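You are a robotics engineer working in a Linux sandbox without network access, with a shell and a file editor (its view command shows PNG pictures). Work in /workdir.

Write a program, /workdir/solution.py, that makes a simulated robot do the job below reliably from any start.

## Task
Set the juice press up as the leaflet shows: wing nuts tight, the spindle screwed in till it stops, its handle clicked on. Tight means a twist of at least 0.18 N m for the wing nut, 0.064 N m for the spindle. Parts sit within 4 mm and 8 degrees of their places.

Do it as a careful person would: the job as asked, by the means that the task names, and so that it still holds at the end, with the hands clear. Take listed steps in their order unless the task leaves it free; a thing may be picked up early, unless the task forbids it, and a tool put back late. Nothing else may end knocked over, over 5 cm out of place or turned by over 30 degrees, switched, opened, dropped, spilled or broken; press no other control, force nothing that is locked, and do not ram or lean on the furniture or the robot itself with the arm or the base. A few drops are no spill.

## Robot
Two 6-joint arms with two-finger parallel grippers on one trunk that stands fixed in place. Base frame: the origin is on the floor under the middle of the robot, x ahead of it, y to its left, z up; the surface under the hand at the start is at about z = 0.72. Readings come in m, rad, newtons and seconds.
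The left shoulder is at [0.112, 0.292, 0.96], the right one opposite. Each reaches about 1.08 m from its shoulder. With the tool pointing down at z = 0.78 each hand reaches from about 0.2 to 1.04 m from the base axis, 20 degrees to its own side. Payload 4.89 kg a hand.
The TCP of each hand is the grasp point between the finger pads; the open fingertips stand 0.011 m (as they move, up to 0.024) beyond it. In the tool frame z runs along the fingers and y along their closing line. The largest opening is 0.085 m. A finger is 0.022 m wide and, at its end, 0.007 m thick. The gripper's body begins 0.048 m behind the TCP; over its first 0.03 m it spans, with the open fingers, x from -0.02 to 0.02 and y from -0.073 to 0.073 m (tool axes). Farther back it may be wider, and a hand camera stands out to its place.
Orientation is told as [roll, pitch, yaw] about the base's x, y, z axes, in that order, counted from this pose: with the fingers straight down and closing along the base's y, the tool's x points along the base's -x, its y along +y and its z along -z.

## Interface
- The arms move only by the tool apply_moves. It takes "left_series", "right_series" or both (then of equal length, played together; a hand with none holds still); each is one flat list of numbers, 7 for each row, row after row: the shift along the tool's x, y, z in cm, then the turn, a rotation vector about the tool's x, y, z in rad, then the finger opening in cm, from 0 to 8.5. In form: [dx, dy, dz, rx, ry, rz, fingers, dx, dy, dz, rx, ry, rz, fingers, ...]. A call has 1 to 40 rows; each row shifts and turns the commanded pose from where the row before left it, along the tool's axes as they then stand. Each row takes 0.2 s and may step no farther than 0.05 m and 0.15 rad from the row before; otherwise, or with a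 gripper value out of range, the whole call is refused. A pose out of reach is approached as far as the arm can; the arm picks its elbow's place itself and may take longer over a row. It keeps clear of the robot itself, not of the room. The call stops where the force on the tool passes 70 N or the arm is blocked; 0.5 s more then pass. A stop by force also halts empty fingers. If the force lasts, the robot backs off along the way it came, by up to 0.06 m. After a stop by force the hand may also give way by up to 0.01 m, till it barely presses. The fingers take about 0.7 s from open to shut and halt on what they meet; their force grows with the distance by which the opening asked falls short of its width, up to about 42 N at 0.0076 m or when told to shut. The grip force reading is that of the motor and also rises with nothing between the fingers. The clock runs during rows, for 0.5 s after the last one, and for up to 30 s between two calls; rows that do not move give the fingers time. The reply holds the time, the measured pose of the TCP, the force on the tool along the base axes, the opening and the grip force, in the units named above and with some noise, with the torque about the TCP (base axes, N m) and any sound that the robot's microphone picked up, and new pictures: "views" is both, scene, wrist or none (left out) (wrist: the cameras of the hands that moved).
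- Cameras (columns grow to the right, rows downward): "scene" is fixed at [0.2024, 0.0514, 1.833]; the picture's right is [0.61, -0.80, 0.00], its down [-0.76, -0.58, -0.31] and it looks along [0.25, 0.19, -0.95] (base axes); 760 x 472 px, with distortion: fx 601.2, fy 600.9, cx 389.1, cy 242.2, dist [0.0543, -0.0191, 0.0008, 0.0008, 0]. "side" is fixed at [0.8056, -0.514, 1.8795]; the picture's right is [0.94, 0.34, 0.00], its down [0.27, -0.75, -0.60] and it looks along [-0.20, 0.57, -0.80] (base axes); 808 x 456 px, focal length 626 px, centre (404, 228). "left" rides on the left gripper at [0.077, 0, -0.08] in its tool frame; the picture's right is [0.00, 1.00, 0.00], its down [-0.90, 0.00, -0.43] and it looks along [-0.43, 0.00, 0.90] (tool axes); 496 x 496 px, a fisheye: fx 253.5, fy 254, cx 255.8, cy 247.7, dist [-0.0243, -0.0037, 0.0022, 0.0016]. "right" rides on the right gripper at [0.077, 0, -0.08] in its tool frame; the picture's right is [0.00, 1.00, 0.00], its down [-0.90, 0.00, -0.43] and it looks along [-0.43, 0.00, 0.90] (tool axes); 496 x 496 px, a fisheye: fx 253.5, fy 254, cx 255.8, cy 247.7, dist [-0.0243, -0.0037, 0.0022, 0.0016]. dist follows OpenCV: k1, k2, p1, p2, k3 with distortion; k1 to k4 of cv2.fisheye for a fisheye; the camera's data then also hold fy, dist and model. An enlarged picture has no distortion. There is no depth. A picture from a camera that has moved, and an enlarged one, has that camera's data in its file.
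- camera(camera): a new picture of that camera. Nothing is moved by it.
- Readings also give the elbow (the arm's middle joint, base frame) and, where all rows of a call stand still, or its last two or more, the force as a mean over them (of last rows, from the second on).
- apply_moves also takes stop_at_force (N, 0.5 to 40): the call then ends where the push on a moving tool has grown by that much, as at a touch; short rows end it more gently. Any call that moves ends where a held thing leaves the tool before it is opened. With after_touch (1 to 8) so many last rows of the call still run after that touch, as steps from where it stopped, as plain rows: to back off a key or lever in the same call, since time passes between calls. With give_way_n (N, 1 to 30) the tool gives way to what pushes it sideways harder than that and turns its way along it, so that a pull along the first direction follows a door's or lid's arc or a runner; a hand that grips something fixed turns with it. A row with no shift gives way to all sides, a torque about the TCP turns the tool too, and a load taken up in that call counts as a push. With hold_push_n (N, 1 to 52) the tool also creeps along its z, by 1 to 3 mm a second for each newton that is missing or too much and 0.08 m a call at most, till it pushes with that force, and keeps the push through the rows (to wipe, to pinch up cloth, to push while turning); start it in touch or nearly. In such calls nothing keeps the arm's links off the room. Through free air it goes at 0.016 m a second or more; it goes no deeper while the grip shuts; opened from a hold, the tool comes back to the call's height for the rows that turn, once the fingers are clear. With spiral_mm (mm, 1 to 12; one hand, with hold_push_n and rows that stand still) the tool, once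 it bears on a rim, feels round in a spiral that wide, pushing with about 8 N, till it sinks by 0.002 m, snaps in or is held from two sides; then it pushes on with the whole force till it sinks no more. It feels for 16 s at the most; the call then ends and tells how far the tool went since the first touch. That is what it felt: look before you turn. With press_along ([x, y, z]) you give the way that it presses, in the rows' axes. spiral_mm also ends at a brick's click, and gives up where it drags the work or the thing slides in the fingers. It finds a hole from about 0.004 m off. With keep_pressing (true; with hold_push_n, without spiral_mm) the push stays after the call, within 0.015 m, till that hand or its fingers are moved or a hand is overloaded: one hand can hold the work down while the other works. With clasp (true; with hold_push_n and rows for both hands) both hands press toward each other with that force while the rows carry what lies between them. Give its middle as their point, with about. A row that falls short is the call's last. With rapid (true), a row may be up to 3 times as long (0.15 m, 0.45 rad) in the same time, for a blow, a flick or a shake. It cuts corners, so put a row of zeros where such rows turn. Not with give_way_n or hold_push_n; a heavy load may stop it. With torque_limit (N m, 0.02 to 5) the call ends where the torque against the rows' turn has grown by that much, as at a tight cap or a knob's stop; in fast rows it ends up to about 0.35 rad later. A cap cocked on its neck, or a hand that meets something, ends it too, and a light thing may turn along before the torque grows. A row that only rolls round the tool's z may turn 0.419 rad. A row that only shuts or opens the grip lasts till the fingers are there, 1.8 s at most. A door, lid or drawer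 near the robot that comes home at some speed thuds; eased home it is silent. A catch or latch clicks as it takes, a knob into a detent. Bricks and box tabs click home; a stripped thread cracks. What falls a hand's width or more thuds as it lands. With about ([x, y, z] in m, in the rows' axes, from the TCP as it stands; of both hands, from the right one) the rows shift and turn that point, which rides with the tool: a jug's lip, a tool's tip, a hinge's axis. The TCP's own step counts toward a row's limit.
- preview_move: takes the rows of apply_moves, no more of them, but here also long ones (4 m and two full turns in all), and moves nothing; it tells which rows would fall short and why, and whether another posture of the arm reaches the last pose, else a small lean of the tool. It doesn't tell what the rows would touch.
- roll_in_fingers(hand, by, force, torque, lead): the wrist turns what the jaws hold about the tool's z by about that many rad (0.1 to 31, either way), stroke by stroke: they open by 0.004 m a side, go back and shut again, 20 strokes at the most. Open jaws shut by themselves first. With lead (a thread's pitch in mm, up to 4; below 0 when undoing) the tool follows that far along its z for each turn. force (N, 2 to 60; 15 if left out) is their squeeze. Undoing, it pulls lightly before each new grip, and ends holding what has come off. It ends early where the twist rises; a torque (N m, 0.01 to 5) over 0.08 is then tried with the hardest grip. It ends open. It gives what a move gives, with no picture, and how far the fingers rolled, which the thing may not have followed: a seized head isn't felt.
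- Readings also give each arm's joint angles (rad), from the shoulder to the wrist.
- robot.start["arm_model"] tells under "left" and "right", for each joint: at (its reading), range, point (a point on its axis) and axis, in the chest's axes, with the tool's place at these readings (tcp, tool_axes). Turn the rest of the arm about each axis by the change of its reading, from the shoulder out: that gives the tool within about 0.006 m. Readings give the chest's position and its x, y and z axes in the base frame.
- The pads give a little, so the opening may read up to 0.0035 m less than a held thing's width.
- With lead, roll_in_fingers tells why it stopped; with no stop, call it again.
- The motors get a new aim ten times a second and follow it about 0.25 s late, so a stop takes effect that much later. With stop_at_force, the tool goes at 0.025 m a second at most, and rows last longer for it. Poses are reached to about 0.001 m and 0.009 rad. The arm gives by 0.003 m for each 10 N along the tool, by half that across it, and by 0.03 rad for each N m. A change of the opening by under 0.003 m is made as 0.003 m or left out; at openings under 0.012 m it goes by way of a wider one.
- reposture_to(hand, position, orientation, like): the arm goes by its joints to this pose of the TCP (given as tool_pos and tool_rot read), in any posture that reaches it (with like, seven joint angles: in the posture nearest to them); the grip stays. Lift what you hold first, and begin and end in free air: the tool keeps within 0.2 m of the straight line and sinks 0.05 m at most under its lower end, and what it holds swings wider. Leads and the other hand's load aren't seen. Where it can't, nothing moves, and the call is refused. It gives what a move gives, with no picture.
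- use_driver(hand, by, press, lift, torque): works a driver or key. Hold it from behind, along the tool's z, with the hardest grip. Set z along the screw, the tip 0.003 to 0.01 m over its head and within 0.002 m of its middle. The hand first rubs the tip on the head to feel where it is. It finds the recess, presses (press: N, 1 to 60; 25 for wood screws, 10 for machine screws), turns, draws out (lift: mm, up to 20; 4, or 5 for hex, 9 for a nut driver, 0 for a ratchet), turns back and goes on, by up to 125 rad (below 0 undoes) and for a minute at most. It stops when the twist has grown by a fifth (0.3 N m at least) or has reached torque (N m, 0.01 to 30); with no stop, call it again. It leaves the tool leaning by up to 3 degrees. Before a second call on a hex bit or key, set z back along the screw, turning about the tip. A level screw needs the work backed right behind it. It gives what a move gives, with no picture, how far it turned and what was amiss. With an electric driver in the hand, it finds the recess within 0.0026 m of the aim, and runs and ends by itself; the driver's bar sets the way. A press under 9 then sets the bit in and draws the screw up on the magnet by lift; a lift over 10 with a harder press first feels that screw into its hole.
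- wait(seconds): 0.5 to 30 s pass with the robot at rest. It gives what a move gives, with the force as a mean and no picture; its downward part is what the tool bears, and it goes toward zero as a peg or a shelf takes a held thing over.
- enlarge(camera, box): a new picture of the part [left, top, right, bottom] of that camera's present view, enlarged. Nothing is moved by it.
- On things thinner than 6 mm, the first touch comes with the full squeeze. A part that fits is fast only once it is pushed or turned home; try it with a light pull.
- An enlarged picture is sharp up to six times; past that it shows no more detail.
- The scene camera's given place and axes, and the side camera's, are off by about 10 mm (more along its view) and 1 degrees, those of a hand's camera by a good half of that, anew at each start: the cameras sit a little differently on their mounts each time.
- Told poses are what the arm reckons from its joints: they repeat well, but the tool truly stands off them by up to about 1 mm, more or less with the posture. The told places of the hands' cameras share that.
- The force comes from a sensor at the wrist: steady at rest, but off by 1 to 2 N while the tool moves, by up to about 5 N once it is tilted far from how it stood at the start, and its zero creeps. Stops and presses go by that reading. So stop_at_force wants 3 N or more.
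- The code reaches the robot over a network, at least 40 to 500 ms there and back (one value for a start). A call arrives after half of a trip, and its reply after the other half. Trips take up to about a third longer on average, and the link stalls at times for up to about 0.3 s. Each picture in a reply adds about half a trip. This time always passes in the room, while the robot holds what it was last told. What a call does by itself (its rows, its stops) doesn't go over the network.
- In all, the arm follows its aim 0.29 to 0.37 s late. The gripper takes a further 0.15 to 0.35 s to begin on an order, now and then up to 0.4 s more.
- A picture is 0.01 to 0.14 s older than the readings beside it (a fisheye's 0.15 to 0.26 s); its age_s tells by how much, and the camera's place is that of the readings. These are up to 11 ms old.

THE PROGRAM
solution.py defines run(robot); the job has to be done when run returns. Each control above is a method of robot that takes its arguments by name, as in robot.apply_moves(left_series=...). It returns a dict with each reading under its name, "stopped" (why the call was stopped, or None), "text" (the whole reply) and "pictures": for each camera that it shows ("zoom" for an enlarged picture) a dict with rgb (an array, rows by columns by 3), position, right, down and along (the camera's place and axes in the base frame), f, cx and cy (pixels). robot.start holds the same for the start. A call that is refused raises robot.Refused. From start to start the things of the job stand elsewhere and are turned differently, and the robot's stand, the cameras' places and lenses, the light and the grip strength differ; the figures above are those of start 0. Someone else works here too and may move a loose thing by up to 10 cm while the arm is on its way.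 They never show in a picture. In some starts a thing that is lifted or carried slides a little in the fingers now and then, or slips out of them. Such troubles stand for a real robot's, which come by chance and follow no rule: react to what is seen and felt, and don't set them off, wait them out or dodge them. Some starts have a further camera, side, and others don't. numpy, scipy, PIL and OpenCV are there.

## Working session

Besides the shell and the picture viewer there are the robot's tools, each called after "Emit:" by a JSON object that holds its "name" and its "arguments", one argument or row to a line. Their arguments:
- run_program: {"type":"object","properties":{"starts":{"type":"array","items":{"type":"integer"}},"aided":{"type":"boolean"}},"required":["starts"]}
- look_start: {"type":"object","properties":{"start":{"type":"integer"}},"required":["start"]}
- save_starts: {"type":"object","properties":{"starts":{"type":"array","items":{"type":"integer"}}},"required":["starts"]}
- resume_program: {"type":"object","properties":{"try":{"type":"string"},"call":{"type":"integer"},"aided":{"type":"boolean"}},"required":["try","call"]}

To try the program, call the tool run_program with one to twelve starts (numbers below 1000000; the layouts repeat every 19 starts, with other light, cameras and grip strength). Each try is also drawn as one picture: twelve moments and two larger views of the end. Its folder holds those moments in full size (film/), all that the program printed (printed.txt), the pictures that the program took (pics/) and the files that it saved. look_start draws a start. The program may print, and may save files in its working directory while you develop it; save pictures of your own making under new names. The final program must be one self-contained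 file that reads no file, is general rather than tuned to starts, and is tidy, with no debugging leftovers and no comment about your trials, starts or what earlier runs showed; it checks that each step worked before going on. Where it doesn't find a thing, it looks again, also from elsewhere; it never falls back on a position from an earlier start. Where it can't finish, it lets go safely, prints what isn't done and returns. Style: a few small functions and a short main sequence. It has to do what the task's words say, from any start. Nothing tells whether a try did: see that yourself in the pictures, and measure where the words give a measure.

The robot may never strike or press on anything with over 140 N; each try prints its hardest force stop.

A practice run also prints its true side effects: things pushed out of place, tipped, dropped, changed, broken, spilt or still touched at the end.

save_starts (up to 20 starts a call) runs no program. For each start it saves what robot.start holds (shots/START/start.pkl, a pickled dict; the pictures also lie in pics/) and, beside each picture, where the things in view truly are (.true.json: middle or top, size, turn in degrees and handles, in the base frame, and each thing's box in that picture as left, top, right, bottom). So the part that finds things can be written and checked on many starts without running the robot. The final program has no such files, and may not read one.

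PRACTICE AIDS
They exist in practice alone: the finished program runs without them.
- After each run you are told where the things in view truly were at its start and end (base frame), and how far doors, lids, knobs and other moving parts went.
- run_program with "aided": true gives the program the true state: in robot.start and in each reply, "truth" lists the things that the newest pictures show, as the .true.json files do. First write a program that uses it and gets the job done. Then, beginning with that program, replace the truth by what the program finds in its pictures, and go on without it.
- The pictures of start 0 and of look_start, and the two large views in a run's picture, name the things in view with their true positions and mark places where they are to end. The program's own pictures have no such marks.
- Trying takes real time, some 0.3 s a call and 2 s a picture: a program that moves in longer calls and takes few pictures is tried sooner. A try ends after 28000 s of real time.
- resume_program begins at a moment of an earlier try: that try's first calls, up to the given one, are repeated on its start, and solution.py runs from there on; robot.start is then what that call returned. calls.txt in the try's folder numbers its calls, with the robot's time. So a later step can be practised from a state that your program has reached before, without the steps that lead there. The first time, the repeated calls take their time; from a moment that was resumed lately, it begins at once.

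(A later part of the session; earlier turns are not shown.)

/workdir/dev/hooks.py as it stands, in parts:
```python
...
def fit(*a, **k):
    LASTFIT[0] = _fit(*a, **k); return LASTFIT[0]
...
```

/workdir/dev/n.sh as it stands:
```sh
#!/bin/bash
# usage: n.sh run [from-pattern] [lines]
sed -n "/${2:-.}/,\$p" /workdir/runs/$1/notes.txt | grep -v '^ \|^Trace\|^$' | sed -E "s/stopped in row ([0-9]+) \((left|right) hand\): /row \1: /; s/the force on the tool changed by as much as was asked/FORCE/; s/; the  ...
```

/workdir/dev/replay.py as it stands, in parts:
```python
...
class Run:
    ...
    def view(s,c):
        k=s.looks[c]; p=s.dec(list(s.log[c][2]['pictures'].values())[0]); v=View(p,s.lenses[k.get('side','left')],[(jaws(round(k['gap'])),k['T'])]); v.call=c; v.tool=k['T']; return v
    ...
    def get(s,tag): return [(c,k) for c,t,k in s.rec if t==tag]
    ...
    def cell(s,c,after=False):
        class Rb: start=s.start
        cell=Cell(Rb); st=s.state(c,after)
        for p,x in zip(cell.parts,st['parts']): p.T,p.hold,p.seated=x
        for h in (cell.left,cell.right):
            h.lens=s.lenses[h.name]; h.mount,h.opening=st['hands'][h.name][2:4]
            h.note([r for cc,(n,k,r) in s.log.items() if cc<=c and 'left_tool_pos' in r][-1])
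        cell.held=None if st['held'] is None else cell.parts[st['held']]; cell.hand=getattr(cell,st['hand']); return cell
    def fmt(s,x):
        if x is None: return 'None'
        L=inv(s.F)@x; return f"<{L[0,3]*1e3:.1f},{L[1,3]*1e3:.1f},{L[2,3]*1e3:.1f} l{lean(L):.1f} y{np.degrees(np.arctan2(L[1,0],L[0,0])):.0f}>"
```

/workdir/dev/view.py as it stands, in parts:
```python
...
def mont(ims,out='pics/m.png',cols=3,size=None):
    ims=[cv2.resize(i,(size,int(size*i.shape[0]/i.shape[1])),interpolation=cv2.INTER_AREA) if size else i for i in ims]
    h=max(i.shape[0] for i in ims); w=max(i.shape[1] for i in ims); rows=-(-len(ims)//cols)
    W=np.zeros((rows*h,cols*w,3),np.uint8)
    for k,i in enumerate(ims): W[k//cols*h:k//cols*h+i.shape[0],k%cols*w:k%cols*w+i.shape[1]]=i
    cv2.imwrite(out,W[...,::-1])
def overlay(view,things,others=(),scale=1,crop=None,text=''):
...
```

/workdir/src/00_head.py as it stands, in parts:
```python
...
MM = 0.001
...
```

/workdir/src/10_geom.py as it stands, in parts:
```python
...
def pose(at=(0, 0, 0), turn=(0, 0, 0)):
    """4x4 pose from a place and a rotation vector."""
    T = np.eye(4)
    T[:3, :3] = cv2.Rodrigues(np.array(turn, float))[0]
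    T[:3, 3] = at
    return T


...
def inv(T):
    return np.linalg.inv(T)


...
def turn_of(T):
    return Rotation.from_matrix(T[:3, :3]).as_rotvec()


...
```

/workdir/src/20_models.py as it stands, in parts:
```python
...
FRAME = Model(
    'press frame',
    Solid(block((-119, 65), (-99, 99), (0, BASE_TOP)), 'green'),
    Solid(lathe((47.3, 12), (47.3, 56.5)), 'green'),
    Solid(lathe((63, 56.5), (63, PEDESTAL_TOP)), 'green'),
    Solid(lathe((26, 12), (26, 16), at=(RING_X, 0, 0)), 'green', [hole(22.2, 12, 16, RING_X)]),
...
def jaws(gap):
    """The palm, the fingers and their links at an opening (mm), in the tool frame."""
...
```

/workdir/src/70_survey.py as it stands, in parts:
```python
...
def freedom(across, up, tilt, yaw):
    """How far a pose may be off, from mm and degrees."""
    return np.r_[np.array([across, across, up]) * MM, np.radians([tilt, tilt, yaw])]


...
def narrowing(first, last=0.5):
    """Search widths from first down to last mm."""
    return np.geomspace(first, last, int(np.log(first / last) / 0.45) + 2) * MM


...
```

```bash
cd /workdir; W=170 dev/n.sh 019_start24 . 90
```

```text
[20 35s]  calibrate left [0.624,0.264,0.72] 0.483 [3.25,-7.932,9.185]
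[24 43s] survey missing [] cpu 22s
[36 82s]    search beaker <-259.5,224.9,-0.1 l0.0 y-1>
[36 82s]   find beaker <-259.5,224.9,-0.1 l0.0 y-1> 0.486
[38 85s]   approach Grip(w44 c0.0 tilt12) <-259.5,225.0,-0.3 l0.0 y-2> 0.467 lean 12
[43 96s]   close_on gap 43.2 F [-0.3,0.2,0.1] off [-0.1,-0.4,0.7]
[45 99s]   hold <-259.4,223.7,19.1 l3.9 y-2> moved [1.1,1.1,0.4] [3.7,0.9,0.7] 0.61 gap 43.2 F [0.0,0.5,-0.7]
[47 104s]    hold <-91.3,1.6,31.1 l3.5 y-75> moved [0.2,0.8,-0.4] [-2.6,-2.3,-0.7] 0.561 gap 43.2 F [0.6,0.4,0.6]
[47 104s]   carry <-89.9,0.3,12.1 l0.0 y-75> 0.518 lean 12
[49 109s]   lower <-89.5,0.1,12.3 l0.1 y-75> gap 43.2 F [0.2,0.2,2.9]
[51 114s]   release gap 52.0 F [0.8,0.5,0.3]
[52 114s]   confirm beaker <-89.7,0.4,12.9 l1.0 y-75> 0.678
[52 114s] do DONE beaker
[56 122s]   find pan <79.7,207.2,-0.7 l0.0 y4> 0.701
[58 128s]   approach Grip(w4 c0.0 tilt0) <79.6,207.2,-0.5 l0.0 y4> 0.522 lean 0
[63 141s]   close_on gap 4.0 F [0.2,0.5,0.4] off [0.3,0.3,-0.3]
[65 143s]   hold <77.5,209.6,19.9 l0.4 y1> moved [-2.2,2.7,-0.8] [0.1,-0.2,2.9] 0.681 gap 4.0 F [0.6,-0.1,-1.3]
[68 152s]   release gap 12.1 F [0.3,-0.2,0.0]
[68 152s]   fit_on TROUBLE the pan slid in the fingers
[74 161s]   find pan <80.1,210.3,1.6 l0.0 y1> 0.563
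[76 166s]   approach Grip(w4 c0.0 tilt0) <79.6,210.1,1.2 l0.0 y1> 0.487 lean 0
[81 178s]   close_on gap 4.0 F [0.0,0.3,0.8] off [0.1,-0.2,-0.5]
[83 180s]   hold <77.9,212.1,21.0 l0.9 y-2> moved [-1.1,2.2,0.0] [0.6,-0.5,3.2] 0.694 gap 4.0 F [0.0,-0.1,-1.2]
[86 189s]   release gap 12.1 F [-0.1,0.2,-0.3]
[86 189s]   fit_on TROUBLE the pan slid in the fingers
[92 200s]   find pan <78.8,211.9,2.1 l0.0 y-1> 0.43
[94 206s]   approach Grip(w4 c0.0 tilt0) <78.3,211.9,1.1 l0.0 y-1> 0.518 lean 0
[99 218s]   close_on gap 4.0 F [0.2,0.5,0.6] off [-0.5,-0.3,-0.3]
[101 221s]   hold <76.2,214.0,21.0 l0.9 y-4> moved [-1.1,2.9,0.1] [0.6,-0.5,2.4] 0.691 gap 4.0 F [0.3,-0.3,-1.5]
[104 229s]   release gap 12.1 F [0.8,0.4,0.1]
[104 229s]   fit_on TROUBLE the pan slid in the fingers
[110 239s]   find pan <78.8,215.2,1.7 l0.0 y-3> 0.543
[112 244s]   approach Grip(w4 c0.0 tilt0) <78.7,215.1,1.8 l0.0 y-3> 0.509 lean 0
[117 256s]   close_on gap 4.0 F [0.6,0.2,0.6] off [0.2,-0.8,0.1]
[119 259s]   hold <76.8,216.3,21.3 l1.0 y-6> moved [-0.8,1.9,0.3] [0.8,-0.6,3.4] 0.693 gap 4.0 F [0.1,0.0,-1.1]
[122 268s]   release gap 12.1 F [0.6,0.1,0.0]
[122 268s]   fit_on TROUBLE the pan slid in the fingers
[128 277s]   find pan <80.0,217.4,1.8 l0.0 y-6> 0.449
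[130 282s]   approach Grip(w4 c0.0 tilt0) <79.8,217.3,1.8 l0.0 y-5> 0.49 lean 0
[135 295s]   close_on gap 4.0 F [0.5,0.5,0.5] off [-0.6,0.6,-0.5]
[137 297s]   hold <77.7,219.0,21.1 l1.0 y-4> moved [-1.5,3.4,0.3] [0.7,-0.5,-0.9] 0.666 gap 4.0 F [0.7,0.2,-0.8]
[139 303s]    hold <0.8,0.0,84.4 l0.3 y-0> moved [0.2,-0.1,0.1] [-0.0,0.2,0.4] 0.661 gap 4.0 F [0.5,-0.2,-0.8]
[139 303s]   carry <-1.5,-2.0,62.0 l0.0 y-0> 0.507 lean 1
[142 314s]      ! {hold_push_n: 8,spiral_mm: 4} row 3: it sank and bears again,or is held from two sides[] F [2.0,-0.6,1.3] M [-0.04,0.15,0.11]
[143 316s]    lower TROUBLE the pan did not go down into its place
[145 319s]  hold <-2.2,-0.3,101.0 l0.1 y0> moved [-0.2,0.0,0.1] [-0.1,-0.1,-0.1] 0.661 gap 4.0 F [0.3,-0.1,-0.9]
[147 321s]    hold <-0.1,0.3,85.3 l0.2 y-0> moved [-0.0,0.2,0.0] [0.1,-0.0,-0.0] 0.668 gap 4.0 F [0.3,-0.6,-0.4]
[147 321s]   carry <-1.6,-1.8,62.0 l0.0 y-0> 0.506 lean 1
[149 326s]      ! {stop_at_force: 8} row 9: FORCE[] F [0.2,0.4,2.0] M [0.05,0.19,0.06]
[150 333s]      ! {hold_push_n: 8,spiral_mm: 4} row 3: it sank and bears again,or is held from two sides[] F [2.3,-0.4,1.2] M [0.03,0.25,0.1]
[151 334s]    lower TROUBLE the pan did not go down into its place
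[153 338s]  hold <-2.5,-0.4,101.3 l0.3 y1> moved [-0.0,0.1,-0.0] [-0.2,-0.0,0.0] 0.658 gap 4.0 F [0.3,0.0,-1.2]
[155 345s]    hold <-130.5,239.1,20.7 l0.5 y-64> moved [0.6,-0.2,0.1] [0.3,-0.2,4.4] 0.687 gap 4.0 F [0.2,0.3,-0.5]
[157 347s]    hold <-129.7,240.1,21.0 l0.3 y-60> moved [-0.4,-0.2,0.1] [0.1,-0.1,0.1] 0.686 gap 4.0 F [0.2,0.1,-0.8]
[157 347s]   carry <-130.0,240.0,1.0 l0.0 y-60> 0.686 lean 1
[159 351s]   lower <-129.4,240.1,1.9 l0.1 y-60> gap 4.0 F [0.1,-0.4,3.5]
[161 357s]   release gap 12.1 F [0.0,0.1,0.2]
[165 362s]   find pan <-129.3,239.8,-0.3 l0.0 y-60> 0.665
[167 366s]   approach Grip(w4 c0.0 tilt0) <-129.5,240.0,0.1 l0.0 y-60> 0.639 lean 0
[172 377s]   close_on gap 4.0 F [1.1,0.3,0.5] off [0.9,0.3,-0.2]
[174 379s]   hold <-128.9,242.8,19.5 l0.8 y-62> moved [-2.0,2.7,-0.4] [0.5,0.1,2.1] 0.678 gap 4.0 F [0.3,0.1,-0.9]
[177 388s]   release gap 12.1 F [0.7,0.0,0.1]
[177 388s]   fit_on TROUBLE the pan slid in the fingers
[183 398s]   find pan <-129.2,242.1,-1.4 l0.0 y-62> 0.632
[189 410s]    find pan <-45.6,210.1,-1.8 l0.0 y-62> 0.675
[191 415s]   approach Grip(w4 c0.0 tilt0) <-47.0,210.5,0.3 l0.0 y-62> 0.553 lean 0
[196 427s]   close_on gap 3.6 F [1.0,-0.6,0.4] off [0.2,0.5,0.3]
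[198 430s]   hold <-46.5,213.4,19.9 l0.5 y-64> moved [-1.6,3.0,-0.4] [0.4,0.1,1.5] 0.685 gap 3.6 F [0.4,-0.5,-1.2]
[201 438s]   release gap 12.1 F [0.0,-0.4,0.1]
[201 438s]   fit_on TROUBLE the pan slid in the fingers
[207 448s]   find pan <-45.5,213.4,0.0 l0.0 y-63> 0.591
[209 452s]   approach Grip(w4 c0.0 tilt0) <-46.0,213.3,0.5 l0.0 y-63> 0.661 lean 0
[214 462s]   close_on gap 3.6 F [0.6,0.0,0.6] off [0.3,0.1,-0.2]
[216 465s]   hold <-46.7,215.6,20.3 l0.8 y-65> moved [-0.7,2.5,-0.1] [0.7,-0.1,1.1] 0.683 gap 3.6 F [0.9,-0.2,-1.2]
[218 473s]    hold <0.2,0.9,85.6 l0.2 y-0> moved [-0.8,-0.3,-0.0] [0.0,0.1,-0.1] 0.691 gap 3.6 F [0.4,-0.6,-0.9]
[218 473s]   carry <-1.1,-1.9,62.0 l0.0 y-0> 0.473 lean 1
[220 478s]   lower <-1.3,-1.5,63.2 l0.1 y-0> gap 3.6 F [-1.5,2.2,2.8]
[222 484s]   release gap 12.1 F [0.4,-0.2,0.0]
[223 484s]   confirm pan <-0.8,-1.3,62.4 l0.5 y-0> 0.707
[223 484s] do DONE pan cpu 36s
[227 491s]   find drain disc <-311.3,-127.9,-0.6 l0.0 y-0> 0.524
[229 495s]   approach Grip(w60 c0.0 tilt0) <-311.5,-128.0,-0.7 l0.0 y1> 0.511 lean 0
[234 505s]   close_on gap 58.9 F [0.7,-0.7,4.7] off [0.4,-0.2,0.7]
[236 508s]   hold <-313.6,-128.7,19.0 l2.1 y1> moved [0.4,1.8,-0.5] [0.6,-2.0,-0.0] 0.621 gap 58.9 F [0.1,-0.2,-0.4]
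[236 508s]    carry TROUBLE there is no room to set the drain disc down
[238 511s]  hold <-313.9,-129.0,59.2 l1.7 y1> moved [0.4,0.2,-0.3] [0.1,0.5,0.0] 0.653 gap 58.9 F [0.4,0.5,0.0]
[238 511s]    carry TROUBLE there is no room to set the drain disc down
[240 514s]  hold <-313.1,-129.1,99.3 l1.4 y1> moved [0.2,0.2,-0.2] [0.1,0.4,0.0] 0.694 gap 58.9 F [0.6,-0.2,-0.2]
[242 519s]    hold <-311.6,-119.9,21.2 l0.4 y-120> moved [1.5,-0.3,-0.1] [0.1,0.3,0.0] 0.7 gap 58.9 F [0.5,-0.3,0.8]
[242 519s]   carry <-310.0,-120.0,1.0 l0.0 y-120> 0.7 lean 2
```

```bash
cd /workdir; grep -h calibrate runs/019_start*/notes.txt; ls runs/019_start24 runs/019_start24/film | head -40; W=170 dev/n.sh 019_start25 'DONE cross' 30
```

```text
[20 33s]  calibrate left [0.675, 0.213, 0.72] 0.591 [3.575, -0.306, 0.215]
[20 41s]  calibrate left [0.676, 0.262, 0.719] 0.52 [-3.616, 1.557, -10.616]
[505 1144s]    calibrate right [0.676, 0.261, 0.72] 0.47 [-4.077, 6.689, -6.813]
[20 33s]  calibrate left [0.726, 0.262, 0.72] 0.49 [7.583, -5.058, -5.441]
[20 35s]  calibrate left [0.624, 0.264, 0.72] 0.483 [3.25, -7.932, 9.185]
[20 33s]  calibrate left [0.776, 0.211, 0.72] 0.512 [3.451, -2.224, 2.022]
[20 35s]  calibrate left [0.726, 0.212, 0.72] 0.558 [3.996, -2.828, 1.555]
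[20 32s]  calibrate left [0.876, 0.212, 0.72] 0.571 [1.996, 2.141, 7.089]
[20 33s]  calibrate left [0.676, 0.212, 0.721] 0.522 [-1.77, -7.721, -1.989]
runs/019_start24:
calls.txt
film
film.png
log.pkl
notes.txt
pics
printed.txt
rec.pkl
solution.py

runs/019_start24/film:
00_0s.png
01_73s.png
02_128s.png
03_231s.png
04_366s.png
05_570s.png
06_833s.png
07_1032s.png
08_1273s.png
09_1655s.png
10_2045s.png
11_2514s.png
[181 383s] do DONE cross beam
[185 389s]   find washer <-130.0,-179.7,16.6 l0.6 y0> 0.845
[185 389s]   approach None <-130.0,-179.7,16.6 l0.6 y0> 0.845 lean 6
[185 389s]   put_aside False washer <-130.0,-179.7,16.6 l0.6 y0> cpu 10s
[185 389s]   fit_on TROUBLE the washer cannot be reached
[191 414s]   find washer <-130.2,-179.8,16.8 l0.4 y-0> 0.831
[191 414s]   approach None <-130.2,-179.8,16.8 l0.4 y-0> 0.831 lean 6
[191 414s]   put_aside False washer <-130.2,-179.8,16.8 l0.4 y-0> cpu 10s
[191 414s]   fit_on TROUBLE the washer cannot be reached
[197 438s]   find washer <-130.1,-179.7,16.6 l0.5 y-0> 0.843
[197 438s]   approach None <-130.1,-179.7,16.6 l0.5 y-0> 0.843 lean 7
[197 438s]   put_aside False washer <-130.1,-179.7,16.6 l0.5 y-0> cpu 11s
[197 438s]   fit_on TROUBLE the washer cannot be reached
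[203 463s]   find washer <-130.2,-179.7,16.9 l0.3 y-1> 0.818
[203 463s]   approach None <-130.2,-179.7,16.9 l0.3 y-1> 0.818 lean 7
[203 463s]   put_aside False washer <-130.2,-179.7,16.9 l0.3 y-1> cpu 10s
[203 463s]   fit_on TROUBLE the washer cannot be reached
[209 488s]   find washer <-130.0,-179.9,16.5 l0.5 y-1> 0.846
[209 488s]   approach None <-130.0,-179.9,16.5 l0.5 y-1> 0.846 lean 6
[209 488s]   put_aside False washer <-130.0,-179.9,16.5 l0.5 y-1> cpu 10s
[209 488s]   fit_on TROUBLE the washer cannot be reached
[215 512s]   find washer <-129.9,-179.6,16.4 l0.9 y-1> 0.855
[215 512s]   approach None <-129.9,-179.6,16.4 l0.9 y-1> 0.855 lean 6
[215 512s]   put_aside False washer <-129.9,-179.6,16.4 l0.9 y-1> cpu 11s
[215 512s]   fit_on TROUBLE the washer cannot be reached
[221 537s]   find washer <-130.1,-179.8,16.8 l0.6 y-1> 0.822
[221 537s]   approach None <-130.1,-179.8,16.8 l0.6 y-1> 0.822 lean 7
[221 537s]   put_aside False washer <-130.1,-179.8,16.8 l0.6 y-1> cpu 11s
[221 537s]   fit_on TROUBLE the washer cannot be reached
[227 564s]   find washer <-130.1,-179.7,16.9 l0.5 y-2> 0.821
```

```bash
cd /workdir; grep -n -i "frame\|press" all_truth.txt | head -24; cat runs/019_start24/printed.txt | head -40
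```

```text
10:    press basket [0.324, 0.316, 0.757] [0.086, 0.086, 0.075] 106.0 0 [0.72, 0.795] 
11:    press handle [0.678, 0.264, 0.729] [0.104, 0.025, 0.018] 69.0 0 [0.72, 0.738] 
12:    pressing plate [0.552, 0.585, 0.736] [0.078, 0.078, 0.032] -8.0 0 [0.72, 0.752] 
24:    press basket [0.395, 0.344, 0.757] [0.086, 0.086, 0.075] -108.0 0 [0.72, 0.795] 
25:    press handle [0.739, 0.228, 0.729] [0.104, 0.025, 0.018] -112.0 0 [0.72, 0.738] 
26:    pressing plate [0.562, 0.518, 0.736] [0.078, 0.078, 0.032] -16.0 0 [0.72, 0.752] 
38:    press basket [0.401, 0.276, 0.757] [0.086, 0.086, 0.075] 131.0 0 [0.72, 0.795] 
39:    press handle [0.681, 0.062, 0.737] [0.104, 0.025, 0.018] 39.0 0 [0.728, 0.746] 
40:    pressing plate [0.743, 0.502, 0.736] [0.078, 0.078, 0.032] -89.0 0 [0.72, 0.752] 
52:    press basket [0.382, 0.423, 0.757] [0.086, 0.086, 0.075] 160.0 0 [0.72, 0.795] 
53:    press handle [0.453, 0.21, 0.729] [0.104, 0.025, 0.018] 90.0 0 [0.72, 0.738] 
54:    pressing plate [0.541, 0.52, 0.736] [0.078, 0.078, 0.032] -94.0 0 [0.72, 0.752] 
69:    press basket [0.636, 0.421, 0.757] [0.086, 0.086, 0.075] -89.0 0 [0.72, 0.795] 
70:    press handle [0.807, 0.198, 0.734] [0.104, 0.025, 0.018] 165.0 8 [0.717, 0.751] 
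71:    pressing plate [0.499, 0.414, 0.736] [0.078, 0.078, 0.032] 92.0 0 [0.72, 0.752] 
86:    press basket [0.408, 0.282, 0.757] [0.086, 0.086, 0.075] -172.0 0 [0.72, 0.795] 
87:    press handle [0.595, 0.048, 0.737] [0.104, 0.025, 0.018] -120.0 0 [0.728, 0.746] 
88:    pressing plate [0.664, 0.592, 0.736] [0.078, 0.078, 0.032] 169.0 0 [0.72, 0.752] 
99:    press basket [0.611, 0.496, 0.757] [0.086, 0.086, 0.075] -53.0 0 [0.72, 0.795] 
100:    press handle [0.535, 0.15, 0.729] [0.104, 0.025, 0.018] 152.0 0 [0.72, 0.738] 
101:    pressing plate [0.97, 0.516, 0.736] [0.078, 0.078, 0.032] -102.0 0 [0.72, 0.752] 
116:    press basket [0.52, 0.383, 0.757] [0.086, 0.086, 0.075] 106.0 0 [0.72, 0.795] 
117:    press handle [0.446, 0.236, 0.729] [0.104, 0.025, 0.018] -144.0 0 [0.72, 0.738] 
118:    pressing plate [0.601, 0.496, 0.736] [0.078, 0.078, 0.032] -180.0 0 [0.72, 0.752] 
pan, attempt 1: the pan slid in the fingers
pan, attempt 2: the pan slid in the fingers
pan, attempt 3: the pan slid in the fingers
pan, attempt 4: the pan slid in the fingers
pan, attempt 5: the pan did not go down into its place
pan, attempt 6: the pan did not go down into its place
pan, attempt 7: the pan slid in the fingers
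pan, attempt 8: the pan slid in the fingers
drain disc, attempt 1: there is no room to set the drain disc down
drain disc, attempt 2: there is no room to set the drain disc down
drain disc, attempt 3: there is no room to set the drain disc down
drain disc, attempt 4: there is no room to set the drain disc down
wing nut, attempt 1: the fingers missed the wing nut
wing nut, attempt 1: the wing nut could not be approached
wing nut, attempt 2: the wing nut could not be approached
wing nut, attempt 3: the wing nut could not be approached
wing nut, attempt 4: the wing nut could not be approached
wing nut, attempt 5: the wing nut could not be approached
wing nut, attempt 6: the wing nut could not be approached
wing nut, attempt 7: the wing nut could not be approached
wing nut, attempt 8: the wing nut could not be approached
wing nut, attempt 9: the wing nut could not be approached
Stopped: the wing nut could not be fitted. Not fitted: wing nut, spindle, handle
```

```bash
cd /workdir; sed -n 1,16p all_truth.txt | cut -c1-200; sed -n 75,90p all_truth.txt | cut -c1-200; ls shots | head -30
```

```text
START 0 [0.4244, 0.4237, 1.1007] [0.5603, -0.0155, 1.0759] [-0.0001, -0.0001, 0.96] ['scene', 'right', 'left', 'side']
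    brass collar [0.595, -0.195, 0.76] [0.023, 0.023, 0.012] -124.0 90 [0.748, 0.772] 
    cone sieve [0.52, -0.164, 0.76] [0.054, 0.054, 0.088] 89.0 90 [0.733, 0.787] 
    cross beam [0.69, 0.022, 0.751] [0.184, 0.028, 0.026] -90.0 0 [0.738, 0.764] 
    drain disc [0.379, 0.183, 0.725] [0.059, 0.059, 0.01] -52.0 0 [0.72, 0.73] 
    juice beaker [0.422, 0.456, 0.741] [0.044, 0.043, 0.042] -54.0 0 [0.72, 0.762] 
    juice pan [0.624, 0.44, 0.732] [0.107, 0.134, 0.024] 19.0 0 [0.72, 0.744] 
    mill seal [0.61, -0.14, 0.76] [0.054, 0.054, 0.006] -13.0 90 [0.733, 0.787] 
    parts board [0.568, 0.022, 0.74] [0.2, 0.305, 0.04] -90.0 0 [0.72, 0.76] 
    press basket [0.324, 0.316, 0.757] [0.086, 0.086, 0.075] 106.0 0 [0.72, 0.795] 
    press handle [0.678, 0.264, 0.729] [0.104, 0.025, 0.018] 69.0 0 [0.72, 0.738] 
    pressing plate [0.552, 0.585, 0.736] [0.078, 0.078, 0.032] -8.0 0 [0.72, 0.752] 
    spindle [0.535, -0.043, 0.784] [0.027, 0.027, 0.113] -90.0 0 [0.728, 0.841] 
    washer [0.445, 0.017, 0.738] [0.023, 0.023, 0.003] -90.0 0 [0.737, 0.74] 
    washer [0.445, 0.082, 0.738] [0.023, 0.023, 0.003] -90.0 0 [0.737, 0.74] 
    wing nut [0.563, -0.079, 0.736] [0.038, 0.016, 0.021] 1.0 90 [0.728, 0.744] 
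    wing nut [0.418, 0.07, 0.728] [0.038, 0.016, 0.021] 166.0 90 [0.72, 0.736] 
    wing nut [0.649, 0.023, 0.736] [0.038, 0.016, 0.021] 125.0 90 [0.728, 0.744] 
START 5 [0.4566, 0.4679, 1.0717] [0.5601, 0.0242, 1.0809] [-0.0001, 0.0, 0.96] ['scene', 'right', 'left', 'side']
    brass collar [0.645, -0.195, 0.76] [0.023, 0.023, 0.012] -124.0 90 [0.748, 0.772] 
    cone sieve [0.57, -0.164, 0.76] [0.054, 0.054, 0.088] 89.0 90 [0.733, 0.787] 
    cross beam [0.754, 0.188, 0.738] [0.184, 0.028, 0.026] 86.0 3 [0.72, 0.755] 
    drain disc [0.315, 0.133, 0.725] [0.059, 0.059, 0.01] -165.0 0 [0.72, 0.73] 
    juice beaker [0.366, 0.485, 0.741] [0.044, 0.043, 0.042] 83.0 0 [0.72, 0.762] 
    juice pan [0.689, 0.469, 0.732] [0.107, 0.134, 0.024] -86.0 0 [0.72, 0.744] 
    mill seal [0.66, -0.14, 0.76] [0.054, 0.054, 0.006] -13.0 90 [0.733, 0.787] 
    parts board [0.618, 0.022, 0.74] [0.2, 0.305, 0.04] -90.0 0 [0.72, 0.76] 
    press basket [0.408, 0.282, 0.757] [0.086, 0.086, 0.075] -172.0 0 [0.72, 0.795] 
    press handle [0.595, 0.048, 0.737] [0.104, 0.025, 0.018] -120.0 0 [0.728, 0.746] 
    pressing plate [0.664, 0.592, 0.736] [0.078, 0.078, 0.032] 169.0 0 [0.72, 0.752] 
    spindle [0.585, -0.043, 0.784] [0.027, 0.027, 0.113] -90.0 0 [0.728, 0.841] 
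    washer [0.495, 0.017, 0.738] [0.023, 0.023, 0.003] -90.0 0 [0.737, 0.74] 
0
1
10
11
12
13
14
15
16
17
18
2
3
4
5
6
7
8
9
```

```bash
cd /workdir; export OMP_NUM_THREADS=1 OPENBLAS_NUM_THREADS=1; cat > /tmp/a.py <<'E'
exec(open('/workdir/dev/replay.py').read())
R=Run('019_start24')
cs=[c for c in R.looks if c<=20]; print(cs)
V=[R.view(c) for c in cs]
print(R.F[:3,3], np.degrees(turn_of(R.F)), R.lens.error[:3,3]*1e3, np.degrees(turn_of(R.lens.error)))
ims=[overlay(v,[(FRAME,R.F)],crop=420,text=str(v.call)) for v in V[1:]]
mont(ims,cols=3)
for v in V: print(v.call, v.size, round(fit(FRAME,R.F,[v],freedom(0,0,0,0),[.5*MM])[1],2))
E
python /tmp/a.py
```

```text
[3, 4, 6, 8, 10, 12, 14, 16, 18, 20]
[0.62 0.26 0.72] [ 0.   -0.    0.15] [ 3.25 -7.93  9.18] [ 0.14 -0.56 -0.05]
3 (496, 496) 0.48
4 (496, 496) 0.57
6 (496, 496) 0.39
8 (496, 496) 0.44
10 (496, 496) 0.56
12 (496, 496) 0.46
14 (496, 496) 0.6
16 (496, 496) 0.33
18 (496, 496) 0.49
20 (496, 496) 0.54
```

View /workdir/pics/m.png

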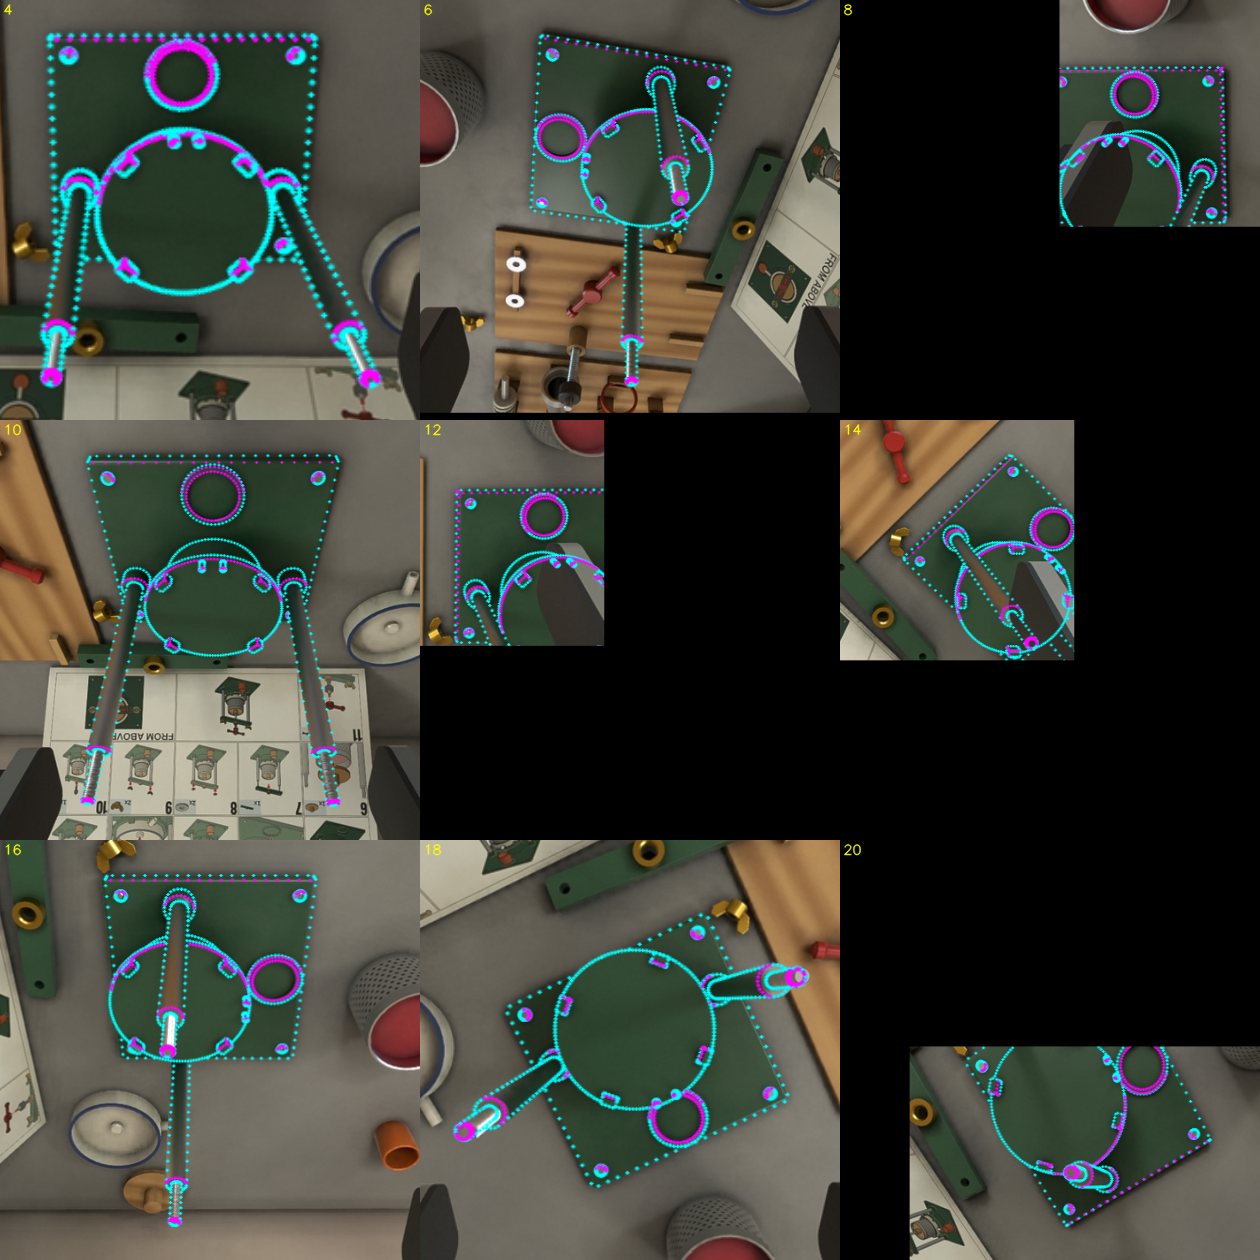

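```bash
cd /workdir; export OMP_NUM_THREADS=1 OPENBLAS_NUM_THREADS=1; cat > /tmp/a.py <<'E'
exec(open('/workdir/dev/replay.py').read())
import sys
R=Run(sys.argv[1])
cs=[c for c in R.looks if c<=20]
V=[R.view(c) for c in cs][1:]
L=R.lens
def show(t,T,s): print(t,(T[:3,3]*1e3).round(1), np.degrees(turn_of(T))[2].round(2), round(s,3), L.error[:3,3]*1e3, np.degrees(turn_of(L.error)), [round(fit(FRAME,T,[v],freedom(0,0,0,0),[.5*MM])[1],2) for v in V])
show('run',R.F,0)
T=R.F
for i in range(3):
    T,s=fit(FRAME,T,V,freedom(15,10,0,3),narrowing(4,.5),(),L); show('again',T,s)
for v in V:
    T1,s=fit(FRAME,T,[v],freedom(5,5,1,1),narrowing(3,.5)); print(v.call,R.fmt(T1),round(s,2), v.data.get('age_s'))
E
python /tmp/a.py 019_start24; python /tmp/a.py 019_start23
```

```text
run [624.4 264.2 720.3] 0.15 0 [ 3.25 -7.93  9.18] [ 0.14 -0.56 -0.05] [np.float64(0.57), np.float64(0.39), np.float64(0.44), np.float64(0.56), np.float64(0.46), np.float64(0.6), np.float64(0.33), np.float64(0.49), np.float64(0.54)]
again [624.4 264.2 720.3] 0.15 0.483 [ 3.24 -7.95  9.21] [ 0.14 -0.56 -0.05] [np.float64(0.57), np.float64(0.39), np.float64(0.44), np.float64(0.56), np.float64(0.46), np.float64(0.6), np.float64(0.33), np.float64(0.49), np.float64(0.54)]
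again [624.4 264.2 720.3] 0.15 0.483 [ 3.24 -7.94  9.2 ] [ 0.14 -0.56 -0.05] [np.float64(0.57), np.float64(0.39), np.float64(0.44), np.float64(0.56), np.float64(0.46), np.float64(0.6), np.float64(0.33), np.float64(0.49), np.float64(0.54)]
again [624.4 264.2 720.3] 0.15 0.483 [ 3.25 -7.93  9.19] [ 0.14 -0.56 -0.05] [np.float64(0.57), np.float64(0.39), np.float64(0.44), np.float64(0.56), np.float64(0.46), np.float64(0.6), np.float64(0.33), np.float64(0.49), np.float64(0.54)]
4 <0.4,0.2,-0.0 l0.2 y-0> 0.6 0.175
6 <-1.6,1.2,-0.8 l0.7 y-0> 0.53 0.193
8 <-1.2,1.4,-0.2 l0.8 y-0> 0.6 0.193
10 <0.3,-0.5,0.1 l0.2 y-0> 0.59 0.169
12 <2.0,1.0,-1.1 l0.5 y-0> 0.59 0.165
14 <0.4,-0.0,-0.7 l0.3 y-0> 0.62 0.181
16 <2.9,-0.5,1.1 l0.7 y-0> 0.62 0.188
18 <0.0,0.4,0.2 l0.7 y0> 0.59 0.166
20 <-0.3,0.4,0.3 l0.3 y-0> 0.62 0.183
run [725.5 261.6 719.6] -0.01 0 [ 7.58 -5.06 -5.44] [ 0.09 -0.19  0.11] [np.float64(0.51), np.float64(0.47), np.float64(0.43), np.float64(0.5), np.float64(0.5), np.float64(0.53), np.float64(0.48), np.float64(0.46), np.float64(0.53)]
again [725.5 261.6 719.6] -0.01 0.49 [ 7.59 -5.06 -5.44] [ 0.09 -0.19  0.11] [np.float64(0.51), np.float64(0.47), np.float64(0.43), np.float64(0.5), np.float64(0.5), np.float64(0.53), np.float64(0.48), np.float64(0.46), np.float64(0.53)]
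again [725.5 261.6 719.6] -0.01 0.49 [ 7.58 -5.05 -5.45] [ 0.09 -0.19  0.11] [np.float64(0.51), np.float64(0.47), np.float64(0.43), np.float64(0.5), np.float64(0.5), np.float64(0.53), np.float64(0.48), np.float64(0.46), np.float64(0.53)]
again [725.5 261.6 719.6] -0.01 0.49 [ 7.58 -5.06 -5.44] [ 0.09 -0.19  0.11] [np.float64(0.51), np.float64(0.47), np.float64(0.43), np.float64(0.5), np.float64(0.5), np.float64(0.53), np.float64(0.48), np.float64(0.46), np.float64(0.53)]
4 <0.3,0.3,0.2 l0.2 y0> 0.52 0.24
6 <-0.3,-0.5,-1.0 l0.1 y-0> 0.48 0.229
8 <2.6,-0.6,-2.3 l0.6 y0> 0.46 0.236
10 <0.5,0.1,0.2 l0.2 y-0> 0.52 0.209
12 <0.8,0.9,-0.9 l0.2 y-0> 0.54 0.225
14 <-0.1,0.5,-0.8 l0.2 y-0> 0.54 0.221
16 <0.6,-0.1,-0.3 l0.1 y-0> 0.53 0.208
18 <-0.1,-0.1,-0.5 l0.1 y0> 0.48 0.224
20 <-0.3,0.2,0.2 l0.1 y-0> 0.55 0.22
```

```bash
cd /workdir; export OMP_NUM_THREADS=1 OPENBLAS_NUM_THREADS=1; cat > /tmp/a.py <<'E'
exec(open('/workdir/dev/replay.py').read())
import sys
R=Run(sys.argv[1])
cs=[c for c in R.looks if c<=20]
mount=R.cell(24).left.mount
print({k:v for k,v in R.start['pictures']['left'].items() if k!='rgb'})
for c in cs:
    v=R.view(c); D=inv(v.tool@mount)@v.told
    print(c,R.log[c][0],R.log[c][1].get('box'),D[:3,3]*1e3,np.degrees(turn_of(D)),{k:(round(x,1) if isinstance(x,float) else x) for k,x in v.data.items() if k in('f','fy','cx','cy','model')})
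E
python /tmp/a.py 019_start24
```

```text
{'position': array([0.35, 0.51, 1.22]), 'right': array([0.  , 1.  , 0.01]), 'down': array([ 0.9 , -0.01,  0.43]), 'along': array([ 0.43,  0.01, -0.9 ]), 'f': 253.5, 'cx': 255.8, 'cy': 247.7, 'fy': 254.0, 'dist': array([-0.02, -0.  ,  0.  ,  0.  ]), 'model': 'fisheye', 'age_s': 0.166}
3 camera None [-0.24 -0.22  0.03] [-0.08  0.03  0.06] {'f': 253.5, 'cx': 255.8, 'cy': 247.7, 'fy': 254.0, 'model': 'fisheye'}
4 enlarge [164, 200, 396, 432] [-0.24 -0.22  0.03] [-0.08  0.03  0.06] {'f': 381.3, 'cx': 184.2, 'cy': 84.4}
6 enlarge [134, 128, 374, 368] [-1.12 -0.3  -0.19] [-0.16 -0.14 -0.07] {'f': 435.6, 'cx': 252.2, 'cy': 247.1}
8 enlarge [134, 127, 376, 369] [ 0.03 -0.34  0.14] [-0.11 -0.06  0.05] {'f': 430.9, 'cx': 249.9, 'cy': 247.1}
10 enlarge [134, 127, 374, 367] [-0.46  0.12  0.05] [ 0.01  0.   -0.03] {'f': 435.5, 'cx': 252.2, 'cy': 249.6}
12 enlarge [133, 126, 375, 368] [ 0.14 -0.04  0.19] [-0.07 -0.02  0.01] {'f': 430.5, 'cx': 252.3, 'cy': 249.6}
14 enlarge [134, 127, 376, 369] [0.36 0.19 0.08] [-0.11  0.   -0.03] {'f': 430.9, 'cx': 249.9, 'cy': 247.1}
16 enlarge [149, 142, 359, 352] [0.26 0.27 0.27] [-0.21 -0.04  0.04] {'f': 522.2, 'cx': 252.6, 'cy': 249.7}
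18 enlarge [122, 116, 386, 380] [-0.55  0.36  0.11] [-0.3  -0.04 -0.03] {'f': 378.2, 'cx': 252.1, 'cy': 247.1}
20 enlarge [133, 126, 377, 370] [0.24 0.3  0.2 ] [-0.14 -0.    0.01] {'f': 425.9, 'cx': 249.8, 'cy': 247.1}
```

```bash
cd /workdir; export OMP_NUM_THREADS=1 OPENBLAS_NUM_THREADS=1; cat > /tmp/a.py <<'E'
exec(open('/workdir/dev/replay.py').read())
for n in (21,22,23,24,25,27,29,30):
    R=Run(f'019_start{n}'); mount=R.cell(24).left.mount; out=[]
    for c,k in R.looks.items():
        if k['side']!='left': continue
        p=list(R.log[c][2]['pictures'].values())[0]
        told=pose(p['position'], Rotation.from_matrix(np.array([p['right'],p['down'],p['along']]).T).as_rotvec())
        D=inv(k['T']@mount)@told; out.append(np.r_[D[:3,3]*1e3,np.degrees(turn_of(D)),c])
    out=np.array(out); a=np.linalg.norm(out[:,3:6],axis=1); d=np.linalg.norm(out[:,:3],axis=1)
    print(n,'mm',np.percentile(d,[50,90,100]),'deg',np.percentile(a,[50,90,100]),'mean',out[:,:6].mean(0), 'survey',a[:10])
R=Run('019_start24')
for c in range(13,19): print(c,R.log[c][0],R.log[c][2].get('time_s'),R.log[c][2]['text'][:230].replace('\n',' | '))
E
python /tmp/a.py
```

```text
21 mm [0.4  0.8  1.05] deg [0.17 0.31 0.37] mean [ 0.21 -0.05  0.04  0.07 -0.1  -0.08] survey [0.07 0.07 0.2  0.11 0.03 0.12 0.16 0.25 0.34 0.17]
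22 mm [0.43 0.92 1.21] deg [0.09 0.13 0.19] mean [ 0.36 -0.02 -0.1   0.05 -0.    0.05] survey [0.07 0.07 0.09 0.13 0.08 0.04 0.15 0.12 0.11 0.1 ]
23 mm [0.41 0.65 1.11] deg [0.13 0.24 0.32] mean [ 0.19  0.01  0.1   0.02 -0.07 -0.01] survey [0.07 0.07 0.17 0.11 0.09 0.09 0.09 0.17 0.2  0.11]
24 mm [0.43 0.73 1.19] deg [0.13 0.21 0.32] mean [-0.04  0.01  0.12 -0.09 -0.02  0.01] survey [0.1  0.1  0.22 0.14 0.03 0.07 0.12 0.22 0.31 0.14]
25 mm [0.43 0.72 0.95] deg [0.1  0.17 0.26] mean [ 0.09 -0.07  0.08  0.06  0.01  0.01] survey [0.05 0.05 0.18 0.05 0.07 0.1  0.14 0.17 0.19 0.19]
27 mm [0.63 1.   1.35] deg [0.1  0.16 0.24] mean [ 0.18 -0.53  0.14  0.01 -0.07 -0.02] survey [0.13 0.12 0.11 0.05 0.06 0.08 0.06 0.15 0.24 0.07]
29 mm [0.46 0.72 1.03] deg [0.1  0.18 0.25] mean [ 0.13 -0.13 -0.18  0.06 -0.04 -0.02] survey [0.09 0.09 0.19 0.04 0.05 0.08 0.1  0.09 0.14 0.11]
30 mm [0.6  0.95 1.2 ] deg [0.08 0.14 0.2 ] mean [-0.07  0.24  0.12  0.03 -0.01 -0.02] survey [0.05 0.05 0.1  0.06 0.1  0.06 0.06 0.15 0.15 0.06]
13 apply_moves 23.7 time_s: 23.7 | left_tool_pos: [0.6349, 0.0393, 1.0879] | left_tool_rot: [-0.003, 0.36, 0.782] | left_force: [-0.7, 0.5, 0.6] | left_mean force: [-0.15, 0.39, 0.51] | left_ft_torque: [-0.06, -0.08, 0.06] | left_finger_gap: 0.0851 | left_finger_f
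14 enlarge None 1.70 times; it has an f, cx and cy of its own
15 apply_moves 26.8 time_s: 26.8 | left_tool_pos: [0.6112, 0.0976, 1.1251] | left_tool_rot: [0.0, -0.166, 1.576] | left_force: [1.2, 0.2, 0.4] | left_mean force: [0.91, 0.24, 0.42] | left_ft_torque: [-0.04, 0.18, 0.02] | left_finger_gap: 0.0851 | left_finger_force
16 enlarge None 2.06 times; it has an f, cx and cy of its own
17 apply_moves 30.2 time_s: 30.2 | left_tool_pos: [0.5975, 0.2727, 1.0489] | left_tool_rot: [0.0, 0.358, 2.705] | left_force: [0.0, 0.0, -0.2] | left_mean force: [0.03, -0.22, -0.13] | left_ft_torque: [0.0, -0.01, -0.05] | left_finger_gap: 0.0851 | left_finger_for
18 enlarge None 1.49 times; it has an f, cx and cy of its own
```

```bash
cd /workdir; for n in 21 22 23 24 25 27 29 30; do echo "== $n $(grep -h 'calibrate left' runs/019_start$n/notes.txt | cut -d']' -f3-)"; grep -A1 "close_on gap" runs/019_start$n/notes.txt | grep "hold " | sed -E 's/.*moved (\[[^]]*\]).*/\1/' | head -14 | tr '\n' ' ' | tr -d ','; echo; grep "  carry <" runs/019_start$n/notes.txt | sed -E 's/.*carry <([^,]*),([^,]*),.*/\1,\2/' | head -14| tr '\n' ' '; echo; done
```

```text
== 21  0.591 [3.575, -0.306, 0.215]
[0.9 0.4 -0.4] [-2.0 1.1 0.2] [0.0 -0.2 -0.2] [0.0 0.1 0.0] [-0.5 -1.8 -0.3] [-0.5 -1.5 0.1] [-0.5 0.2 -0.4] [-0.6 -0.4 -0.2] [-0.7 0.6 -0.1] [0.3 0.3 0.0] [-0.7 -1.2 -0.0] [0.3 0.6 0.0] [0.1 0.6 0.1] [-0.3 0.6 -0.1] 
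-90.6,-0.3 0.2,-0.8 -310.0,-320.0 0.2,-0.4 0.1,-0.1 0.7,0.7 0.1,-0.0 0.0,77.9 -0.6,-78.1 0.5,77.8 -210.0,-30.4 -220.4,-20.0 0.1,-78.6 -0.2,0.5 
== 22  0.52 [-3.616, 1.557, -10.616]
[-0.6 -0.3 0.1] [0.3 -0.1 0.5] [-0.2 -0.1 -0.0] [-0.2 1.5 -0.2] [-0.4 0.5 -0.2] [0.3 -1.1 -0.1] [-0.2 1.0 0.1] [-0.1 -0.5 -0.0] [-0.4 -0.2 -0.1] [-0.4 0.8 0.1] [-0.1 0.5 -0.0] [-0.2 -0.5 0.0] [-0.3 0.4 0.0] [0.3 0.1 -0.0] 
-90.7,0.4 0.4,0.1 1.4,0.1 1.6,0.4 1.4,-0.3 -0.7,0.2 -0.4,78.4 0.1,-78.2 60.4,200.0 50.0,210.4 40.9,194.8 39.6,200.0 40.9,194.8 40.9,194.8 
== 23  0.49 [7.583, -5.058, -5.441]
[-0.2 0.2 0.0] [-1.7 0.2 -0.6] [-0.6 -0.3 -0.0] [0.9 -0.4 0.0] [-0.4 0.0 0.1] [0.3 0.1 -0.4] [-0.3 0.1 -0.1] [0.3 -0.1 0.0] [0.4 0.7 0.3] [0.6 0.3 0.3] [-0.7 0.0 0.1] [-0.1 0.6 0.2] 
-91.1,0.1 0.0,-0.6 0.0,-0.6 0.2,-0.4 0.5,-0.5 -0.7,0.4 -0.8,78.2 -0.6,-78.2 -0.1,78.2 0.3,-78.3 -1.0,0.7 -0.1,1.2 
== 24  0.483 [3.25, -7.932, 9.185]
[1.1 1.1 0.4] [-2.2 2.7 -0.8] [-1.1 2.2 0.0] [-1.1 2.9 0.1] [-0.8 1.9 0.3] [-1.5 3.4 0.3] [-2.0 2.7 -0.4] [-1.6 3.0 -0.4] [-0.7 2.5 -0.1] [0.4 1.8 -0.5] [-0.2 2.0 -0.3] [0.0 2.3 -0.0] [0.4 4.4 -0.1] [-0.7 1.7 -2.0] 
-89.9,0.3 -1.5,-2.0 -1.6,-1.8 -130.0,240.0 -1.1,-1.9 -310.0,-120.0 -310.0,-120.0 1.1,0.2 2.1,-1.1 1.1,-1.0 -0.3,-0.5 -0.3,78.0 0.5,-78.5 0.2,77.7 
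== 25  0.512 [3.451, -2.224, 2.022]
[-0.7 -0.9 0.1] [-1.3 -0.5 0.1] [-0.1 -0.3 -0.1] [-0.1 -1.5 -0.0] [-1.2 1.2 -1.0] [-0.9 -0.4 0.6] [0.4 -0.1 -0.3] 
-91.2,0.4 -0.6,0.2 -270.0,120.0 0.2,0.5 0.3,0.5 -0.1,0.8 0.1,0.2 
== 27  0.558 [3.996, -2.828, 1.555]
[-0.7 -0.8 0.0] [-0.3 -0.2 -0.2] [-0.0 -0.0 0.0] [-0.6 -1.3 0.2] [0.1 -0.1 -0.1] [-0.5 -0.4 -0.0] [-0.4 -0.2 -0.1] [0.1 -0.9 -0.0] [0.3 0.4 0.0] [0.3 0.6 0.2] [0.2 0.1 0.1] [-0.1 0.1 -0.0] [-0.3 0.4 0.1] [0.3 -0.1 -0.3] 
-91.4,0.3 -0.6,0.8 -0.3,0.1 0.2,-0.2 0.1,-0.8 -0.4,0.4 -0.8,78.1 -0.3,-78.0 -259.0,-274.8 -0.1,78.1 -241.0,-185.2 0.7,-77.9 -0.0,-0.1 0.1,0.1 
== 29  0.571 [1.996, 2.141, 7.089]
[0.2 -0.5 -0.2] [-0.6 -0.1 -0.1] [-0.0 0.2 -0.0] [1.5 2.6 -2.8] [-0.6 -0.1 0.2] [-0.8 -0.1 0.1] [-0.0 -0.5 -0.1] [0.2 -0.4 -0.1] [-0.6 0.5 -0.0] [0.1 -0.4 0.0] [-0.0 -0.3 0.1] [-0.4 0.2 -0.1] [-0.2 0.6 -0.1] [-0.1 0.6 0.1] 
-91.0,0.1 -0.5,0.1 -0.6,-0.3 -1.1,-0.6 -0.2,-1.6 -250.0,20.0 -0.2,-0.5 0.4,-0.1 -0.2,0.0 -0.2,78.2 -0.2,-77.7 0.1,77.9 -244.8,-210.9 -259.1,-214.8 
== 30  0.522 [-1.77, -7.721, -1.989]
[-0.5 0.3 -0.1] [-1.6 0.6 0.3] [-0.2 -1.1 -0.1] [1.1 -1.6 0.0] [0.2 0.1 0.1] [0.0 0.4 -0.5] [-0.3 0.5 -0.1] [-0.5 0.8 -0.1] [-0.0 0.7 -0.0] [-0.7 -0.7 0.3] [-0.2 -0.8 -0.0] [-0.5 -0.4 0.2] [-0.2 -0.3 -0.3] 
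-91.0,0.1 -0.4,0.7 0.2,0.1 0.3,-0.2 1.1,0.4 0.1,0.7 -1.0,78.5 -0.5,-77.8 -261.0,-325.2 -0.0,78.7 -0.5,-77.2 0.0,0.3 0.3,0.1 
```

```bash
cd /workdir; export OMP_NUM_THREADS=1 OPENBLAS_NUM_THREADS=1; cat > /tmp/a.py <<'E'
exec(open('/workdir/dev/replay.py').read())
ims=[]
for n in (24,21):
    R=Run(f'019_start{n}')
    v=R.view(3); ims.append(overlay(v,[(jaws(85),v.tool)],scale=1.25))
    v=R.view(45); ims.append(overlay(v,[(jaws(43),v.tool)],scale=1.25))
mont(ims,cols=2)
E
python /tmp/a.py
```

```text
Traceback (most recent call last):
  File "/tmp/a.py", line 6, in <module>
    v=R.view(45); ims.append(overlay(v,[(jaws(43),v.tool)],scale=1.25))
  File "<string>", line 27, in view
KeyError: 45
```

```bash
cd /workdir; export OMP_NUM_THREADS=1 OPENBLAS_NUM_THREADS=1; cat > /tmp/a.py <<'E'
exec(open('/workdir/dev/replay.py').read())
ims=[]
for n in (24,21):
    R=Run(f'019_start{n}')
    v=R.view(3); ims.append(overlay(v,[(jaws(85),v.tool)],scale=1.25))
    c=[c for c,k in R.looks.items() if 10<k['gap']<25][0]
    v=R.view(c); ims.append(overlay(v,[(jaws(round(R.looks[c]['gap'])),v.tool)],scale=1.25))
mont(ims,cols=2)
E
python /tmp/a.py
```

```text
(no output)
```

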